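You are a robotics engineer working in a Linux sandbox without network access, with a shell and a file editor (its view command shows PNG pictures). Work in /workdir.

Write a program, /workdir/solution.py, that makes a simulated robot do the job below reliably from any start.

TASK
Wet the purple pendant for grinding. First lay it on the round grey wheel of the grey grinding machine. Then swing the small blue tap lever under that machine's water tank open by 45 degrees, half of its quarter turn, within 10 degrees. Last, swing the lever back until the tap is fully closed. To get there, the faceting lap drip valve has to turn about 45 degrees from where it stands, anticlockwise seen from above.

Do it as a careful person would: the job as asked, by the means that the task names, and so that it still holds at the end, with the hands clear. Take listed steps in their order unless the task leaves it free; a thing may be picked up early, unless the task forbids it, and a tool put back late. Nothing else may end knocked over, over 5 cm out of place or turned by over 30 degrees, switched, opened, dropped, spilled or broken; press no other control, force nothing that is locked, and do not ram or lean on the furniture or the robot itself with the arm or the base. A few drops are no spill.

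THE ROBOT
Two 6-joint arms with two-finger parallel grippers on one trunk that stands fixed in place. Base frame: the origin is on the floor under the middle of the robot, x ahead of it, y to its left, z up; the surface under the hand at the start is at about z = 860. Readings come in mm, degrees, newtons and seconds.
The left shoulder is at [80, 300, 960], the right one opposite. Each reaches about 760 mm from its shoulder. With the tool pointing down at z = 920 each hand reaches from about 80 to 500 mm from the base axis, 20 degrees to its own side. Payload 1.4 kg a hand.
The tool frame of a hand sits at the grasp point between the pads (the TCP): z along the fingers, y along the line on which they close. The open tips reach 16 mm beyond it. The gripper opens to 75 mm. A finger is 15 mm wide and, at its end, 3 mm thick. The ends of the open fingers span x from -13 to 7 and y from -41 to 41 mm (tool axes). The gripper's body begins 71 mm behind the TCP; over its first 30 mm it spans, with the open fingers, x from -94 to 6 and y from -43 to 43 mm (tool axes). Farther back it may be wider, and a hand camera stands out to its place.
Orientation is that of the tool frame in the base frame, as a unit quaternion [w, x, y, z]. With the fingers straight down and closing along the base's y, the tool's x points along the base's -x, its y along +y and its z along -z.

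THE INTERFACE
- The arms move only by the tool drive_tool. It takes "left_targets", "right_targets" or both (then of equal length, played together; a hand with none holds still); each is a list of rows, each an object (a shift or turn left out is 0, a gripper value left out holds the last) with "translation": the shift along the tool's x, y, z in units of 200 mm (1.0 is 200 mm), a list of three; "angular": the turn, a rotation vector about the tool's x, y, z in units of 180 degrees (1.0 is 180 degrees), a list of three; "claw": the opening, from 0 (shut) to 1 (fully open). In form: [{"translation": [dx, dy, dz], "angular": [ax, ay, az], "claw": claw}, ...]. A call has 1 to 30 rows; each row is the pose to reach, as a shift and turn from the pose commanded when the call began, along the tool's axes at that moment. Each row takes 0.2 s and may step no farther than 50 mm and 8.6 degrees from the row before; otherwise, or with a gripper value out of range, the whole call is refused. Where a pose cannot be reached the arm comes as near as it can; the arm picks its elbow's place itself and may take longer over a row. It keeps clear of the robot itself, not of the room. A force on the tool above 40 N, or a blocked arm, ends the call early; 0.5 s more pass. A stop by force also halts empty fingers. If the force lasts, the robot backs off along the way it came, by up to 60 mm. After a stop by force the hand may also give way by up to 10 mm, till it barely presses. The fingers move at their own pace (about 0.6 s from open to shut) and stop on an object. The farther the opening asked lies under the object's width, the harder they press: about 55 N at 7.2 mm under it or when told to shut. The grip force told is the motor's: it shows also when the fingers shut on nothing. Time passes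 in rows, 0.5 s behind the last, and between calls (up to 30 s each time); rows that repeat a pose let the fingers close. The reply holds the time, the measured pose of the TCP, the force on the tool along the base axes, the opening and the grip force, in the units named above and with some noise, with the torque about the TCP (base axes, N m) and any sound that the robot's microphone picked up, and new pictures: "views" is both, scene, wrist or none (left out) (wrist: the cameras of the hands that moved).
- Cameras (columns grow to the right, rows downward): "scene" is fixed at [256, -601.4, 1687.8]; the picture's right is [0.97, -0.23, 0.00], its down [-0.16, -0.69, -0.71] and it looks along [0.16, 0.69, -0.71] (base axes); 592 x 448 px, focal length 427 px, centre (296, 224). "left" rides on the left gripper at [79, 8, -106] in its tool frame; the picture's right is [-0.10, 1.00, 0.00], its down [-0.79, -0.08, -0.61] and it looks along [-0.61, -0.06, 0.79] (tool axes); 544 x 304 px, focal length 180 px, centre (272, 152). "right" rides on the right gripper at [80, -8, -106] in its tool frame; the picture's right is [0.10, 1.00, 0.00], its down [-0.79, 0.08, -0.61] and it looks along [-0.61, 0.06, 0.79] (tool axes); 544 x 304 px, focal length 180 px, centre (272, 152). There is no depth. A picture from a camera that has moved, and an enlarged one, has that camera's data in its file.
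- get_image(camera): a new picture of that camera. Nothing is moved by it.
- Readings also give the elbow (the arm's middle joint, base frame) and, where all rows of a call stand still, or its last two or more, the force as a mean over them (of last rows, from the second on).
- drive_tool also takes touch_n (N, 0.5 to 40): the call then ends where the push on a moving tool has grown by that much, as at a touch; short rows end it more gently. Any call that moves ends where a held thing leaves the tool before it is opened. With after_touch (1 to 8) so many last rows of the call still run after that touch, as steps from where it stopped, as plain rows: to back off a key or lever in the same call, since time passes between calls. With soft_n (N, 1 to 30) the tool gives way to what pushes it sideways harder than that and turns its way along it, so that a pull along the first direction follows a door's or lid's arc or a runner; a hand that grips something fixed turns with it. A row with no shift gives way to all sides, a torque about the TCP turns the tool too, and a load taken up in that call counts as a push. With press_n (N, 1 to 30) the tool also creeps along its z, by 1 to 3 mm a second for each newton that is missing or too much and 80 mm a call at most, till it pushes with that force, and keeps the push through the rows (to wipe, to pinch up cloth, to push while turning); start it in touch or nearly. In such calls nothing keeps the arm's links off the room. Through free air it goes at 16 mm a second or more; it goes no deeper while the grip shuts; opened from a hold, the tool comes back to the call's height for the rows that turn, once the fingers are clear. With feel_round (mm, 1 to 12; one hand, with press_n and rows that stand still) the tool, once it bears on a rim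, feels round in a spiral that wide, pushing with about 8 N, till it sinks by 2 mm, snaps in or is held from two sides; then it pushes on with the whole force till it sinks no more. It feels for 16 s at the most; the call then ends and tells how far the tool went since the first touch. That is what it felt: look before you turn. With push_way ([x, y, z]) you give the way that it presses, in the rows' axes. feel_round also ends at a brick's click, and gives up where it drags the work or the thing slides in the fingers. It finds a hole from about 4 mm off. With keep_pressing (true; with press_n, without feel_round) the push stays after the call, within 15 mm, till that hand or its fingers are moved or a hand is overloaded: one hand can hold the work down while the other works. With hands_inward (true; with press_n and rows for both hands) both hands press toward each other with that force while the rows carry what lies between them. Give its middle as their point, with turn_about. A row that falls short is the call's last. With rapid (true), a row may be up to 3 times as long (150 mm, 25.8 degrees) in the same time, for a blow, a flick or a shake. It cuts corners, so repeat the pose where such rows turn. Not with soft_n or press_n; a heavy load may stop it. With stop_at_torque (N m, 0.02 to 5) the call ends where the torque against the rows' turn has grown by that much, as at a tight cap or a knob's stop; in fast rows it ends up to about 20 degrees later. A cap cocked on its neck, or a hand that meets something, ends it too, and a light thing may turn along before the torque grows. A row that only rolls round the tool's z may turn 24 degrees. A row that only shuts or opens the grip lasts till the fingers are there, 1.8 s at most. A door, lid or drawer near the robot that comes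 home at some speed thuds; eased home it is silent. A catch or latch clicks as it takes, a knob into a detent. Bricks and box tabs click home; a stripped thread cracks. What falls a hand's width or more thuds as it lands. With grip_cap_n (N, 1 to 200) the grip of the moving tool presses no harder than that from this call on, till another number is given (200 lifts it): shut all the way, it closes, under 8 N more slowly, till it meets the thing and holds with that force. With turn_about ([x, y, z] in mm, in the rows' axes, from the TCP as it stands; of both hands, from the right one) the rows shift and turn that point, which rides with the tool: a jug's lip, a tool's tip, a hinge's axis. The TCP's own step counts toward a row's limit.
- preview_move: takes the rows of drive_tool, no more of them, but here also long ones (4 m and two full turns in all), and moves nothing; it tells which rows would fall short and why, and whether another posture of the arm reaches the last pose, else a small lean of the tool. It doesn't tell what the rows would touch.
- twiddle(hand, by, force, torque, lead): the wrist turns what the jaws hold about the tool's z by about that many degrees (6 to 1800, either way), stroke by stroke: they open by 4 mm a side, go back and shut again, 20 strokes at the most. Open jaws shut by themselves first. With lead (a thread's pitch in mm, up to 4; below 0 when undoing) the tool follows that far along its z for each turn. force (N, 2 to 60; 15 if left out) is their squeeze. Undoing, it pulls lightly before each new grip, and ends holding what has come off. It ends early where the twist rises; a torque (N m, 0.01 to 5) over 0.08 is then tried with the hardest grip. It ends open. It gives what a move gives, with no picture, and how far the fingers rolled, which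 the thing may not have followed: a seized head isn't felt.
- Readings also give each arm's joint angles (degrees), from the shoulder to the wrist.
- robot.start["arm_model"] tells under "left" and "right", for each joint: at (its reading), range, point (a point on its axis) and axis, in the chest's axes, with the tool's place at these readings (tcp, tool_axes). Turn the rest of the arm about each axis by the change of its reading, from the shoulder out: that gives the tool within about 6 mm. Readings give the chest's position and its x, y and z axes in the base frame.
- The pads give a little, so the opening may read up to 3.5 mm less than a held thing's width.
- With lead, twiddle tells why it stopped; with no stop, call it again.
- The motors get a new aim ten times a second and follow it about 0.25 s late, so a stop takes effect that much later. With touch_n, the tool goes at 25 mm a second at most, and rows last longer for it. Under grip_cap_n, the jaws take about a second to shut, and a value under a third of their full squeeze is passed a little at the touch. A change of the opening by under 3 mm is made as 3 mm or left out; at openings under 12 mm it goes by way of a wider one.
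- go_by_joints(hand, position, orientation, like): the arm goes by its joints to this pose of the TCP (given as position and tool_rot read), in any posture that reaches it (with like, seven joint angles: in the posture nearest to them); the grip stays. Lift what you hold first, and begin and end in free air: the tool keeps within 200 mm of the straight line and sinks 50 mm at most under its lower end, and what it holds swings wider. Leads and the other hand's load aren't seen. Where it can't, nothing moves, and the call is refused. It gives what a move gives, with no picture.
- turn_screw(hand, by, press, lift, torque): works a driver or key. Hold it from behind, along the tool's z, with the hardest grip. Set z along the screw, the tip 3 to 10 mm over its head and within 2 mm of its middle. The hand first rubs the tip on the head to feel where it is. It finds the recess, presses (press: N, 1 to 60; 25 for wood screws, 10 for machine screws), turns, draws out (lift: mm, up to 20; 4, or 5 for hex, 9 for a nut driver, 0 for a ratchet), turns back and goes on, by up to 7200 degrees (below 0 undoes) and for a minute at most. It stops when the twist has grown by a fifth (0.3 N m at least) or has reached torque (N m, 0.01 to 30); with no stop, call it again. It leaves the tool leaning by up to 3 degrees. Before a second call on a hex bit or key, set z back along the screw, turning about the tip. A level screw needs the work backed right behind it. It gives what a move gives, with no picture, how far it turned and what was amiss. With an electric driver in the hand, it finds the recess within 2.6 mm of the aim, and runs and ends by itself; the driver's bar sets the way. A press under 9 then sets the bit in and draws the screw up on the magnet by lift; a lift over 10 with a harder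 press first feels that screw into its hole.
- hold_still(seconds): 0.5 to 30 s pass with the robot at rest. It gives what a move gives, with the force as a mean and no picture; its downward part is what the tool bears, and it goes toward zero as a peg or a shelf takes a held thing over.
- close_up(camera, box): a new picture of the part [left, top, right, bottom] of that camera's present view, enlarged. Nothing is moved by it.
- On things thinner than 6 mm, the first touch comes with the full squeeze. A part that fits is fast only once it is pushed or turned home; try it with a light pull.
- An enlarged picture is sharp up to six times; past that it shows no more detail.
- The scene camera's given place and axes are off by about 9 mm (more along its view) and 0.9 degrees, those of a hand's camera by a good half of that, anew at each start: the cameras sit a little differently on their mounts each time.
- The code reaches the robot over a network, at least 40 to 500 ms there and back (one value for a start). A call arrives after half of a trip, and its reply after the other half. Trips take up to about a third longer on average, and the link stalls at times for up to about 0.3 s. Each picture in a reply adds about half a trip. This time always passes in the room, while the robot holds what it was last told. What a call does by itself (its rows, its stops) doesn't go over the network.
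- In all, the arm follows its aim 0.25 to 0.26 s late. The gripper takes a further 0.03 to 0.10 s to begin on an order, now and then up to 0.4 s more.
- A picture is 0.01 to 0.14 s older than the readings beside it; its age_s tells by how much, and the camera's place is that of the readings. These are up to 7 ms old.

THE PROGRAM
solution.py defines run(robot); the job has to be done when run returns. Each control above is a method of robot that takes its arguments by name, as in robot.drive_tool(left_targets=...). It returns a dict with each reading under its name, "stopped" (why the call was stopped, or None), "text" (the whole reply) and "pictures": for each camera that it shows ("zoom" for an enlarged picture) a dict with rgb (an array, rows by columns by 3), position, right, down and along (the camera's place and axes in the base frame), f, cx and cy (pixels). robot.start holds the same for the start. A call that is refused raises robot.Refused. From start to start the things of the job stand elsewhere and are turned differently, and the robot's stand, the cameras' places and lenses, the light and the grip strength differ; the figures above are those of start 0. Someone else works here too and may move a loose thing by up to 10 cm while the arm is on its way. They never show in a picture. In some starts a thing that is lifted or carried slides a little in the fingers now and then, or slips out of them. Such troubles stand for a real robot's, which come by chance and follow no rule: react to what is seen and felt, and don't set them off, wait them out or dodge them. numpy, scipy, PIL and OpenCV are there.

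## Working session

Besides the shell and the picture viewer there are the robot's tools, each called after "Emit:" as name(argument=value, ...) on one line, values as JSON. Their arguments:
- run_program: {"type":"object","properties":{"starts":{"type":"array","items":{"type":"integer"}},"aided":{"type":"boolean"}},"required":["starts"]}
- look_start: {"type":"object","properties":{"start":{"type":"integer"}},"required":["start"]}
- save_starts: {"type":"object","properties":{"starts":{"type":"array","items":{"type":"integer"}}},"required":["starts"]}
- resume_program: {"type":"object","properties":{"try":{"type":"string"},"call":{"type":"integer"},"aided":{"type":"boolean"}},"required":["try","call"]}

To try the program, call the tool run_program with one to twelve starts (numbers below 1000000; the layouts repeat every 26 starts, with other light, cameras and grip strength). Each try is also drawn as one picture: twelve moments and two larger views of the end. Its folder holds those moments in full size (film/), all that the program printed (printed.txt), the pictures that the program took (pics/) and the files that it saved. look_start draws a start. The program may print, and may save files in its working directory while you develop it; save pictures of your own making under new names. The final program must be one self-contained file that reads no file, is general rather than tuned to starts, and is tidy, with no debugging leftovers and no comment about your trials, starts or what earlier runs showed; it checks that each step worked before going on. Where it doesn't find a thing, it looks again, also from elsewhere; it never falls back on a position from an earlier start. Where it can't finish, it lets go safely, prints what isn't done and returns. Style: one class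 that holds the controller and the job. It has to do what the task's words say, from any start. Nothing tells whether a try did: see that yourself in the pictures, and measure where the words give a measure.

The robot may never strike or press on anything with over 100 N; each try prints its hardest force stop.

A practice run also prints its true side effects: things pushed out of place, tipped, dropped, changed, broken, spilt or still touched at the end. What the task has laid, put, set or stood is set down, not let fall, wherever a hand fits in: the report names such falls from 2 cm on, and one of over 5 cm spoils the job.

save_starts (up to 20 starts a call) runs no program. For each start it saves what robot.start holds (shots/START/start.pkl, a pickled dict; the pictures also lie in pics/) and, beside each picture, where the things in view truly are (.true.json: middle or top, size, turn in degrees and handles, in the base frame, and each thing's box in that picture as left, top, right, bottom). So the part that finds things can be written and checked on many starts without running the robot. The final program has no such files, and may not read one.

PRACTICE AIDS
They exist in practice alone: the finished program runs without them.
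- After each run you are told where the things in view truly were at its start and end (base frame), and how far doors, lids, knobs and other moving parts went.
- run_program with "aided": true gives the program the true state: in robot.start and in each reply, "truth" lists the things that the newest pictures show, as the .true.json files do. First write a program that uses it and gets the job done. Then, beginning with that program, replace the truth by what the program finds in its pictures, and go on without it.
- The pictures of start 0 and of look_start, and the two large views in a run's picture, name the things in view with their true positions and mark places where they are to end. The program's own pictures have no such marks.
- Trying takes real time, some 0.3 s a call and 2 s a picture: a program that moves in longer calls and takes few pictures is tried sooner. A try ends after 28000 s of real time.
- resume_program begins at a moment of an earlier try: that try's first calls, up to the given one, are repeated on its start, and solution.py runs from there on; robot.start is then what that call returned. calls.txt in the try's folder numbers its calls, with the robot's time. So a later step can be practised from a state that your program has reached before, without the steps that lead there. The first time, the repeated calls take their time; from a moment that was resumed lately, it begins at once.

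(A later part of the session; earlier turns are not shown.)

Emit:
run_program(starts=[2514,2541,2568,2595,2622,2649,2676])

```text
start 2514: the program ran to its end; ended at 118 s after 128 calls; force stops 0; side effects: none; picture: runs/021_start2514/film.png
truly, at the start (base frame, mm): dull pendant middle [378.0, 187.0, 867.0], turned -86.0 degrees; faceting lap wheel middle [710.0, 110.0, 947.0], turned to 0.0 degrees (shut 0.0, open 360.0); faceting lap drip valve middle [775.0, 185.0, 1045.0], turned to 0.0 degrees (shut 0.0, open 90.0); faceting lap power switch middle [528.0, 220.0, 946.0], turned to -28.0 degrees (shut -28.0, open 28.0); dop stick middle [460.0, -115.0, 918.0], turned 90.0 degrees; dull pendant middle [497.0, 490.0, 867.0], turned 90.0 degrees; bead drill power switch middle [538.0, -470.0, 926.0], turned to -28.0 degrees (shut -28.0, open 28.0); dop stick middle [555.0, -115.0, 918.0], turned 90.0 degrees; coolant bottle middle [694.0, 355.0, 921.0], turned -90.0 degrees; machine bench second drawer middle [507.0, 50.0, 755.0], slid to 0.0 (shut 0.0, open 320.0); dull pendant middle [592.0, 550.0, 867.0], turned 90.0 degrees; coolant cap middle [694.0, 355.0, 978.0], turned -90.0 degrees; fine grit tin middle [792.0, 335.0, 887.0], turned -112.0 degrees; drill bits tin middle [792.0, -355.0, 887.0], turned -78.0 degrees
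truly, at the end (base frame, mm): dull pendant middle [676.0, 117.0, 961.0], turned -82.0 degrees; faceting lap wheel middle [710.0, 110.0, 947.0], turned to 0.0 degrees (shut 0.0, open 360.0); faceting lap drip valve middle [775.0, 185.0, 1045.0], turned to 0.0 degrees (shut 0.0, open 90.0); faceting lap power switch middle [528.0, 220.0, 946.0], turned to -28.0 degrees (shut -28.0, open 28.0); bead drill power switch middle [538.0, -470.0, 926.0], turned to -28.0 degrees (shut -28.0, open 28.0); dull pendant middle [497.0, 490.0, 867.0], turned 90.0 degrees; dull pendant middle [592.0, 490.0, 867.0], turned 90.0 degrees; coolant cap middle [694.0, 355.0, 978.0], turned -90.0 degrees; shell disc middle [460.0, -745.0, 863.0], turned 90.0 degrees; coolant bottle middle [694.0, 355.0, 921.0], turned -90.0 degrees; bead drill ram middle [670.0, -550.0, 1055.0], slid to -0.0 (shut 0.0, open 35.0); bead drill chuck middle [670.0, -550.0, 998.0], turned to 0.0 degrees (shut 0.0, open 360.0); dull pendant middle [592.0, 550.0, 867.0], turned 90.0 degrees; bead drill lever middle [634.0, -623.0, 1193.0], turned to -0.0 degrees (shut 0.0, open 60.0); machine bench second drawer middle [507.0, 50.0, 755.0], slid to 0.0 (shut 0.0, open 320.0); dop stick middle [460.0, -115.0, 918.0], turned 90.0 degrees
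truly, parts that move: faceting lap wheel turns from 0 (shut) to 360 (open) degrees: 0 at the start, 0 to 0 on the way, 0 at the end; faceting lap drip valve turns from 0 (shut) to 90 (open) degrees: 0 at the start, 0 to 49.1 on the way, 0 at the end; faceting lap power switch turns from -28 (shut) to 28 (open) degrees: -28 at the start, -28 to -28 on the way, -28 at the end; bead drill power switch turns from -28 (shut) to 28 (open) degrees: -28 at the start, -28 to -28 on the way, -28 at the end; machine bench second drawer slides from 0 (shut) to 320 (open) mm: 0 at the start, 0 to 0 on the way, 0 at the end; bead drill ram slides from 0 (shut) to 35 (open) mm: -0 at the start, -0 to -0 on the way, -0 at the end; bead drill chuck turns from 0 (shut) to 360 (open) degrees: 0 at the start, 0 to 0 on the way, 0 at the end; bead drill lever turns from 0 (shut) to 60 (open) degrees: -0 at the start, -0 to -0 on the way, -0 at the end

start 2541: the program ran to its end; ended at 134 s after 121 calls; force stops 0; side effects: none; picture: runs/021_start2541/film.png
truly, at the start (base frame, mm): dull pendant middle [403.0, -149.0, 867.0], turned -114.0 degrees; faceting lap wheel middle [660.0, 10.0, 947.0], turned to 0.0 degrees (shut 0.0, open 360.0); faceting lap drip valve middle [725.0, 85.0, 1045.0], turned to 0.0 degrees (shut 0.0, open 90.0); dull pendant middle [410.0, 224.0, 867.0], turned 90.0 degrees; dop stick middle [410.0, -215.0, 918.0], turned 90.0 degrees; dull pendant middle [505.0, 284.0, 867.0], turned 90.0 degrees; dull pendant middle [505.0, 224.0, 867.0], turned 90.0 degrees; dop stick middle [505.0, -215.0, 918.0], turned 90.0 degrees; faceting lap power switch middle [478.0, 120.0, 946.0], turned to -28.0 degrees (shut -28.0, open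 28.0); machine bench second drawer middle [457.0, -50.0, 755.0], slid to 0.0 (shut 0.0, open 320.0); drill bits tin middle [742.0, -455.0, 887.0], turned -78.0 degrees; faceting lap cord middle [800.0, -168.0, 883.0]; bead drill chuck middle [620.0, -650.0, 998.0], turned to 0.0 degrees (shut 0.0, open 360.0); coarse grit tin middle [840.0, 235.0, 887.0], turned -112.0 degrees; bead drill ram middle [620.0, -650.0, 1055.0], slid to -0.0 (shut 0.0, open 35.0)
truly, at the end (base frame, mm): dull pendant middle [629.0, 18.0, 961.0], turned -83.0 degrees; faceting lap wheel middle [660.0, 10.0, 947.0], turned to 0.0 degrees (shut 0.0, open 360.0); faceting lap drip valve middle [725.0, 85.0, 1045.0], turned to 0.0 degrees (shut 0.0, open 90.0); faceting lap power switch middle [478.0, 120.0, 946.0], turned to -28.0 degrees (shut -28.0, open 28.0); bead drill power switch middle [488.0, -570.0, 926.0], turned to -28.0 degrees (shut -28.0, open 28.0); dop stick middle [410.0, -215.0, 918.0], turned 90.0 degrees; dop stick middle [505.0, -215.0, 918.0], turned 90.0 degrees; bead drill ram middle [620.0, -650.0, 1055.0], slid to -0.0 (shut 0.0, open 35.0); bead drill chuck middle [620.0, -650.0, 998.0], turned to 0.0 degrees (shut 0.0, open 360.0); bead drill lever middle [584.0, -723.0, 1193.0], turned to -0.0 degrees (shut 0.0, open 60.0); shell disc middle [410.0, -845.0, 863.0], turned 90.0 degrees
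truly, parts that move: faceting lap wheel turns from 0 (shut) to 360 (open) degrees: 0 at the start, 0 to 0 on the way, 0 at the end; faceting lap drip valve turns from 0 (shut) to 90 (open) degrees: 0 at the start, 0 to 45.5 on the way, 0 at the end; faceting lap power switch turns from -28 (shut) to 28 (open) degrees: -28 at the start, -28 to -28 on the way, -28 at the end; machine bench second drawer slides from 0 (shut) to 320 (open) mm: 0 at the start, 0 to 0 on the way, 0 at the end; bead drill chuck turns from 0 (shut) to 360 (open) degrees: 0 at the start, 0 to 0 on the way, 0 at the end; bead drill ram slides from 0 (shut) to 35 (open) mm: -0 at the start, -0 to -0 on the way, -0 at the end; bead drill lever turns from 0 (shut) to 60 (open) degrees: -0 at the start, -0 to -0 on the way, -0 at the end; bead drill power switch turns from -28 (shut) to 28 (open) degrees: -28 at the start, -28 to -28 on the way, -28 at the end

start 2568: the program ran to its end; ended at 127 s after 139 calls; force stops 0; side effects: none; picture: runs/021_start2568/film.png
truly, at the start (base frame, mm): dull pendant middle [383.0, 77.0, 867.0], turned -120.0 degrees; faceting lap wheel middle [660.0, 160.0, 947.0], turned to 0.0 degrees (shut 0.0, open 360.0); faceting lap drip valve middle [725.0, 235.0, 1045.0], turned to 0.0 degrees (shut 0.0, open 90.0); dull pendant middle [410.0, 372.0, 867.0], turned 90.0 degrees; bead drill power switch middle [488.0, -420.0, 926.0], turned to -28.0 degrees (shut -28.0, open 28.0); faceting lap power switch middle [478.0, 270.0, 946.0], turned to -28.0 degrees (shut -28.0, open 28.0); dop stick middle [410.0, -65.0, 918.0], turned 90.0 degrees; dull pendant middle [505.0, 432.0, 867.0], turned 90.0 degrees; dop stick middle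 [505.0, -65.0, 918.0], turned 90.0 degrees; machine bench second drawer middle [457.0, 100.0, 755.0], slid to 0.0 (shut 0.0, open 320.0); drill bits tin middle [742.0, -305.0, 887.0], turned -78.0 degrees; coolant bottle middle [644.0, 405.0, 921.0], turned -90.0 degrees; coolant cap middle [644.0, 405.0, 978.0], turned -90.0 degrees; drill oil bottle middle [840.0, -305.0, 921.0], turned -97.0 degrees; fine grit tin middle [742.0, 385.0, 887.0], turned -112.0 degrees
truly, at the end (base frame, mm): dull pendant middle [629.0, 167.0, 961.0], turned -79.0 degrees; faceting lap wheel middle [660.0, 160.0, 947.0], turned to 0.9 degrees (shut 0.0, open 360.0); faceting lap drip valve middle [725.0, 235.0, 1045.0], turned to 0.0 degrees (shut 0.0, open 90.0); faceting lap power switch middle [478.0, 270.0, 946.0], turned to -28.0 degrees (shut -28.0, open 28.0); dull pendant middle [410.0, 372.0, 867.0], turned 90.0 degrees; bead drill power switch middle [488.0, -420.0, 926.0], turned to -28.0 degrees (shut -28.0, open 28.0); dull pendant middle [505.0, 372.0, 867.0], turned 90.0 degrees; dull pendant middle [505.0, 432.0, 867.0], turned 90.0 degrees; shell disc middle [410.0, -695.0, 863.0], turned 90.0 degrees; bead drill ram middle [620.0, -500.0, 1055.0], slid to -0.0 (shut 0.0, open 35.0); coolant cap middle [644.0, 405.0, 978.0], turned -90.0 degrees; coolant bottle middle [644.0, 405.0, 921.0], turned -90.0 degrees; bead drill lever middle [584.0, -573.0, 1193.0], turned to -0.0 degrees (shut 0.0, open 60.0); shell disc middle [505.0, -695.0, 863.0], turned 90.0 degrees; shell disc middle [410.0, -755.0, 863.0], turned 90.0 degrees; machine bench second drawer middle [457.0, 100.0, 755.0], slid to 0.0 (shut 0.0, open 320.0)
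truly, parts that move: faceting lap wheel turns from 0 (shut) to 360 (open) degrees: 0 at the start, 0 to 0.9 on the way, 0.9 at the end; faceting lap drip valve turns from 0 (shut) to 90 (open) degrees: 0 at the start, 0 to 52.7 on the way, 0 at the end; bead drill power switch turns from -28 (shut) to 28 (open) degrees: -28 at the start, -28 to -28 on the way, -28 at the end; faceting lap power switch turns from -28 (shut) to 28 (open) degrees: -28 at the start, -28 to -28 on the way, -28 at the end; machine bench second drawer slides from 0 (shut) to 320 (open) mm: 0 at the start, 0 to 0 on the way, 0 at the end; bead drill ram slides from 0 (shut) to 35 (open) mm: -0 at the start, -0 to -0 on the way, -0 at the end; bead drill lever turns from 0 (shut) to 60 (open) degrees: -0 at the start, -0 to -0 on the way, -0 at the end

start 2595: the program ran to its end; ended at 123 s after 134 calls; force stops 0; side effects: none; picture: runs/021_start2595/film.png
truly, at the start (base frame, mm): dull pendant middle [405.0, 137.0, 867.0], turned -118.0 degrees; faceting lap wheel middle [660.0, 160.0, 947.0], turned to 0.0 degrees (shut 0.0, open 360.0); faceting lap drip valve middle [725.0, 235.0, 1045.0], turned to 0.0 degrees (shut 0.0, open 90.0); bead drill power switch middle [488.0, -420.0, 926.0], turned to -28.0 degrees (shut -28.0, open 28.0); faceting lap power switch middle [478.0, 270.0, 946.0], turned to -28.0 degrees (shut -28.0, open 28.0); dop stick middle [410.0, -65.0, 918.0], turned 90.0 degrees; dop stick middle [505.0, -65.0, 918.0], turned 90.0 degrees; machine bench second drawer middle [457.0, 100.0, 755.0], slid to 0.0 (shut 0.0, open 320.0); dull pendant middle [410.0, 590.0, 867.0], turned 90.0 degrees; drill bits tin middle [742.0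, -305.0, 887.0], turned -78.0 degrees; dull pendant middle [505.0, 590.0, 867.0], turned 90.0 degrees; coolant bottle middle [644.0, 405.0, 921.0], turned -90.0 degrees; coolant cap middle [644.0, 405.0, 978.0], turned -90.0 degrees; dull pendant middle [505.0, 650.0, 867.0], turned 90.0 degrees; fine grit tin middle [742.0, 385.0, 887.0], turned -112.0 degrees
truly, at the end (base frame, mm): dull pendant middle [627.0, 164.0, 961.0], turned -124.0 degrees; faceting lap wheel middle [660.0, 160.0, 947.0], turned to -0.0 degrees (shut 0.0, open 360.0); faceting lap drip valve middle [725.0, 235.0, 1045.0], turned to 0.0 degrees (shut 0.0, open 90.0); faceting lap power switch middle [478.0, 270.0, 946.0], turned to -28.0 degrees (shut -28.0, open 28.0); bead drill power switch middle [488.0, -420.0, 926.0], turned to -28.0 degrees (shut -28.0, open 28.0); shell disc middle [410.0, -695.0, 863.0], turned 90.0 degrees; coolant cap middle [644.0, 405.0, 978.0], turned -90.0 degrees; bead drill ram middle [620.0, -500.0, 1055.0], slid to -0.0 (shut 0.0, open 35.0); bead drill chuck middle [620.0, -500.0, 998.0], turned to 0.0 degrees (shut 0.0, open 360.0); bead drill lever middle [584.0, -573.0, 1193.0], turned to -0.0 degrees (shut 0.0, open 60.0); coolant bottle middle [644.0, 405.0, 921.0], turned -90.0 degrees; dull pendant middle [410.0, 590.0, 867.0], turned 90.0 degrees; shell disc middle [410.0, -755.0, 863.0], turned 90.0 degrees; shell disc middle [505.0, -695.0, 863.0], turned 90.0 degrees; machine bench second drawer middle [457.0, 100.0, 755.0], slid to 0.0 (shut 0.0, open 320.0); dull pendant middle [505.0, 590.0, 867.0], turned 90.0 degrees
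truly, parts that move: faceting lap wheel turns from 0 (shut) to 360 (open) degrees: 0 at the start, 0 to 0 on the way, -0 at the end; faceting lap drip valve turns from 0 (shut) to 90 (open) degrees: 0 at the start, 0 to 47.6 on the way, 0 at the end; bead drill power switch turns from -28 (shut) to 28 (open) degrees: -28 at the start, -28 to -28 on the way, -28 at the end; faceting lap power switch turns from -28 (shut) to 28 (open) degrees: -28 at the start, -28 to -28 on the way, -28 at the end; machine bench second drawer slides from 0 (shut) to 320 (open) mm: 0 at the start, 0 to 0 on the way, 0 at the end; bead drill ram slides from 0 (shut) to 35 (open) mm: -0 at the start, -0 to -0 on the way, -0 at the end; bead drill chuck turns from 0 (shut) to 360 (open) degrees: 0 at the start, 0 to 0 on the way, 0 at the end; bead drill lever turns from 0 (shut) to 60 (open) degrees: -0 at the start, -0 to -0 on the way, -0 at the end

start 2622: the program ran to its end; ended at 127 s after 132 calls; force stops 0; side effects: none; picture: runs/021_start2622/film.png
truly, at the start (base frame, mm): dull pendant middle [428.0, -18.0, 867.0], turned 98.0 degrees; faceting lap wheel middle [660.0, 110.0, 947.0], turned to 0.0 degrees (shut 0.0, open 360.0); faceting lap drip valve middle [725.0, 185.0, 1045.0], turned to 0.0 degrees (shut 0.0, open 90.0); dull pendant middle [410.0, 323.0, 867.0], turned 90.0 degrees; dop stick middle [410.0, -115.0, 918.0], turned 90.0 degrees; bead drill power switch middle [488.0, -470.0, 926.0], turned to -28.0 degrees (shut -28.0, open 28.0); faceting lap power switch middle [478.0, 220.0, 946.0], turned to -28.0 degrees (shut -28.0, open 28.0); dull pendant middle [505.0, 323.0, 867.0], turned 90.0 degrees; dull pendant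 middle [505.0, 383.0, 867.0], turned 90.0 degrees; dop stick middle [505.0, -115.0, 918.0], turned 90.0 degrees; machine bench second drawer middle [457.0, 50.0, 755.0], slid to 0.0 (shut 0.0, open 320.0); coolant bottle middle [644.0, 355.0, 921.0], turned -90.0 degrees; coolant cap middle [644.0, 355.0, 978.0], turned -90.0 degrees; fine grit tin middle [742.0, 335.0, 887.0], turned -112.0 degrees
truly, at the end (base frame, mm): dull pendant middle [629.0, 120.0, 961.0], turned 94.0 degrees; faceting lap wheel middle [660.0, 110.0, 947.0], turned to -0.1 degrees (shut 0.0, open 360.0); faceting lap drip valve middle [725.0, 185.0, 1045.0], turned to 0.0 degrees (shut 0.0, open 90.0); faceting lap power switch middle [478.0, 220.0, 946.0], turned to -28.0 degrees (shut -28.0, open 28.0); dull pendant middle [410.0, 323.0, 867.0], turned 90.0 degrees; bead drill power switch middle [488.0, -470.0, 926.0], turned to -28.0 degrees (shut -28.0, open 28.0); dull pendant middle [505.0, 323.0, 867.0], turned 90.0 degrees; dull pendant middle [505.0, 383.0, 867.0], turned 90.0 degrees; coolant cap middle [644.0, 355.0, 978.0], turned -90.0 degrees; coolant bottle middle [644.0, 355.0, 921.0], turned -90.0 degrees; bead drill ram middle [620.0, -550.0, 1055.0], slid to -0.0 (shut 0.0, open 35.0); bead drill chuck middle [620.0, -550.0, 998.0], turned to 0.0 degrees (shut 0.0, open 360.0); shell disc middle [410.0, -745.0, 863.0], turned 90.0 degrees; bead drill lever middle [584.0, -623.0, 1193.0], turned to -0.0 degrees (shut 0.0, open 60.0); machine bench second drawer middle [457.0, 50.0, 755.0], slid to 0.0 (shut 0.0, open 320.0); shell disc middle [505.0, -745.0, 863.0], turned 90.0 degrees
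truly, parts that move: faceting lap wheel turns from 0 (shut) to 360 (open) degrees: 0 at the start, -0.1 to 0 on the way, -0.1 at the end; faceting lap drip valve turns from 0 (shut) to 90 (open) degrees: 0 at the start, 0 to 43 on the way, 0 at the end; bead drill power switch turns from -28 (shut) to 28 (open) degrees: -28 at the start, -28 to -28 on the way, -28 at the end; faceting lap power switch turns from -28 (shut) to 28 (open) degrees: -28 at the start, -28 to -28 on the way, -28 at the end; machine bench second drawer slides from 0 (shut) to 320 (open) mm: 0 at the start, 0 to 0 on the way, 0 at the end; bead drill ram slides from 0 (shut) to 35 (open) mm: -0 at the start, -0 to -0 on the way, -0 at the end; bead drill chuck turns from 0 (shut) to 360 (open) degrees: 0 at the start, 0 to 0 on the way, 0 at the end; bead drill lever turns from 0 (shut) to 60 (open) degrees: -0 at the start, -0 to -0 on the way, -0 at the end

start 2649: the program ran to its end; ended at 129 s after 135 calls; force stops 0; side effects: none; picture: runs/021_start2649/film.png
truly, at the start (base frame, mm): dull pendant middle [376.0, -58.0, 867.0], turned 91.0 degrees; faceting lap wheel middle [660.0, 110.0, 947.0], turned to 0.0 degrees (shut 0.0, open 360.0); faceting lap drip valve middle [725.0, 185.0, 1045.0], turned to 0.0 degrees (shut 0.0, open 90.0); dull pendant middle [410.0, 420.0, 867.0], turned 90.0 degrees; dop stick middle [410.0, -115.0, 918.0], turned 90.0 degrees; bead drill power switch middle [488.0, -470.0, 926.0], turned to -28.0 degrees (shut -28.0, open 28.0); faceting lap power switch middle [478.0, 220.0, 946.0], turned to -28.0 degrees (shut -28.0, open 28.0); dop stick middle [505.0, -115.0, 918.0], turned 90.0 degrees; machine bench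 second drawer middle [457.0, 50.0, 755.0], slid to 0.0 (shut 0.0, open 320.0); drill bits tin middle [742.0, -355.0, 887.0], turned -78.0 degrees; bead drill chuck middle [620.0, -550.0, 998.0], turned to 0.0 degrees (shut 0.0, open 360.0); bead drill ram middle [620.0, -550.0, 1055.0], slid to -0.0 (shut 0.0, open 35.0); drill oil bottle middle [840.0, -355.0, 921.0], turned -97.0 degrees
truly, at the end (base frame, mm): dull pendant middle [630.0, 123.0, 961.0], turned 139.0 degrees; faceting lap wheel middle [660.0, 110.0, 947.0], turned to -0.0 degrees (shut 0.0, open 360.0); faceting lap drip valve middle [725.0, 185.0, 1045.0], turned to 0.0 degrees (shut 0.0, open 90.0); faceting lap power switch middle [478.0, 220.0, 946.0], turned to -28.0 degrees (shut -28.0, open 28.0); bead drill power switch middle [488.0, -470.0, 926.0], turned to -28.0 degrees (shut -28.0, open 28.0); bead drill ram middle [620.0, -550.0, 1055.0], slid to -0.0 (shut 0.0, open 35.0); bead drill chuck middle [620.0, -550.0, 998.0], turned to 0.0 degrees (shut 0.0, open 360.0); shell disc middle [410.0, -745.0, 863.0], turned 90.0 degrees; bead drill lever middle [584.0, -623.0, 1193.0], turned to -0.0 degrees (shut 0.0, open 60.0); dop stick middle [410.0, -115.0, 918.0], turned 90.0 degrees; shell disc middle [505.0, -745.0, 863.0], turned 90.0 degrees; shell disc middle [410.0, -805.0, 863.0], turned 90.0 degrees; dop stick middle [505.0, -115.0, 918.0], turned 90.0 degrees
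truly, parts that move: faceting lap wheel turns from 0 (shut) to 360 (open) degrees: 0 at the start, 0 to 0 on the way, -0 at the end; faceting lap drip valve turns from 0 (shut) to 90 (open) degrees: 0 at the start, 0 to 44.2 on the way, 0 at the end; bead drill power switch turns from -28 (shut) to 28 (open) degrees: -28 at the start, -28 to -28 on the way, -28 at the end; faceting lap power switch turns from -28 (shut) to 28 (open) degrees: -28 at the start, -28 to -28 on the way, -28 at the end; machine bench second drawer slides from 0 (shut) to 320 (open) mm: 0 at the start, 0 to 0 on the way, 0 at the end; bead drill chuck turns from 0 (shut) to 360 (open) degrees: 0 at the start, 0 to 0 on the way, 0 at the end; bead drill ram slides from 0 (shut) to 35 (open) mm: -0 at the start, -0 to -0 on the way, -0 at the end; bead drill lever turns from 0 (shut) to 60 (open) degrees: -0 at the start, -0 to -0 on the way, -0 at the end

start 2676: the program ran to its end; ended at 141 s after 139 calls; force stops 0; side effects: none; picture: runs/021_start2676/film.png
truly, at the start (base frame, mm): dull pendant middle [393.0, 106.0, 867.0], turned 172.0 degrees; faceting lap wheel middle [660.0, 110.0, 947.0], turned to 0.0 degrees (shut 0.0, open 360.0); faceting lap drip valve middle [725.0, 185.0, 1045.0], turned to 0.0 degrees (shut 0.0, open 90.0); dop stick middle [410.0, -115.0, 918.0], turned 90.0 degrees; bead drill power switch middle [488.0, -470.0, 926.0], turned to -28.0 degrees (shut -28.0, open 28.0); faceting lap power switch middle [478.0, 220.0, 946.0], turned to -28.0 degrees (shut -28.0, open 28.0); dop stick middle [505.0, -115.0, 918.0], turned 90.0 degrees; dull pendant middle [410.0, 527.0, 867.0], turned 90.0 degrees; dull pendant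 middle [505.0, 527.0, 867.0], turned 90.0 degrees; machine bench second drawer middle [457.0, 50.0, 755.0], slid to 0.0 (shut 0.0, open 320.0); coolant bottle middle [644.0, 355.0, 921.0], turned -90.0 degrees; drill bits tin middle [742.0, -355.0, 887.0], turned -78.0 degrees; dull pendant middle [505.0, 587.0, 867.0], turned 90.0 degrees; bead drill chuck middle [620.0, -550.0, 998.0], turned to 0.0 degrees (shut 0.0, open 360.0); coolant cap middle [644.0, 355.0, 978.0], turned -90.0 degrees; bead drill ram middle [620.0, -550.0, 1055.0], slid to -0.0 (shut 0.0, open 35.0)
truly, at the end (base frame, mm): dull pendant middle [629.0, 120.0, 961.0], turned -174.0 degrees; faceting lap wheel middle [660.0, 110.0, 947.0], turned to 0.0 degrees (shut 0.0, open 360.0); faceting lap drip valve middle [725.0, 185.0, 1045.0], turned to 0.0 degrees (shut 0.0, open 90.0); faceting lap power switch middle [478.0, 220.0, 946.0], turned to -28.0 degrees (shut -28.0, open 28.0); bead drill power switch middle [488.0, -470.0, 926.0], turned to -28.0 degrees (shut -28.0, open 28.0); coolant cap middle [644.0, 355.0, 978.0], turned -90.0 degrees; coolant bottle middle [644.0, 355.0, 921.0], turned -90.0 degrees; bead drill ram middle [620.0, -550.0, 1055.0], slid to -0.0 (shut 0.0, open 35.0); bead drill chuck middle [620.0, -550.0, 998.0], turned to 0.0 degrees (shut 0.0, open 360.0); shell disc middle [410.0, -745.0, 863.0], turned 90.0 degrees; bead drill lever middle [584.0, -623.0, 1193.0], turned to -0.0 degrees (shut 0.0, open 60.0); dop stick middle [410.0, -115.0, 918.0], turned 90.0 degrees; shell disc middle [505.0, -745.0, 863.0], turned 90.0 degrees; shell disc middle [410.0, -805.0, 863.0], turned 90.0 degrees; machine bench second drawer middle [457.0, 50.0, 755.0],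 slid to 0.0 (shut 0.0, open 320.0); fine grit tin middle [742.0, 335.0, 887.0], turned -112.0 degrees
truly, parts that move: faceting lap wheel turns from 0 (shut) to 360 (open) degrees: 0 at the start, 0 to 0 on the way, 0 at the end; faceting lap drip valve turns from 0 (shut) to 90 (open) degrees: 0 at the start, 0 to 46.8 on the way, 0 at the end; bead drill power switch turns from -28 (shut) to 28 (open) degrees: -28 at the start, -28 to -28 on the way, -28 at the end; faceting lap power switch turns from -28 (shut) to 28 (open) degrees: -28 at the start, -28 to -28 on the way, -28 at the end; machine bench second drawer slides from 0 (shut) to 320 (open) mm: 0 at the start, 0 to 0 on the way, 0 at the end; bead drill chuck turns from 0 (shut) to 360 (open) degrees: 0 at the start, 0 to 0 on the way, 0 at the end; bead drill ram slides from 0 (shut) to 35 (open) mm: -0 at the start, -0 to -0 on the way, -0 at the end; bead drill lever turns from 0 (shut) to 60 (open) degrees: -0 at the start, -0 to -0 on the way, -0 at the end
```

```bash
cd /workdir && cmp solution.py runs/021_start2676/solution.py && cmp solution.py runs/019_start2001/solution.py && echo same; wc -c runs/019_*/printed.txt runs/020_*/printed.txt runs/021_*/printed.txt | tail -30
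```

```text
same
0 runs/019_start2001/printed.txt
0 runs/019_start2028/printed.txt
0 runs/019_start2055/printed.txt
0 runs/019_start2082/printed.txt
0 runs/019_start2109/printed.txt
0 runs/019_start2136/printed.txt
0 runs/019_start2163/printed.txt
0 runs/019_start2190/printed.txt
0 runs/019_start2217/printed.txt
0 runs/019_start2244/printed.txt
0 runs/019_start2271/printed.txt
0 runs/019_start2298/printed.txt
0 runs/020_start2325/printed.txt
0 runs/020_start2352/printed.txt
0 runs/020_start2379/printed.txt
0 runs/020_start2406/printed.txt
0 runs/020_start2433/printed.txt
0 runs/020_start2460/printed.txt
0 runs/020_start2487/printed.txt
0 runs/021_start2514/printed.txt
0 runs/021_start2541/printed.txt
0 runs/021_start2568/printed.txt
0 runs/021_start2595/printed.txt
0 runs/021_start2622/printed.txt
0 runs/021_start2649/printed.txt
0 runs/021_start2676/printed.txt
0 total
```

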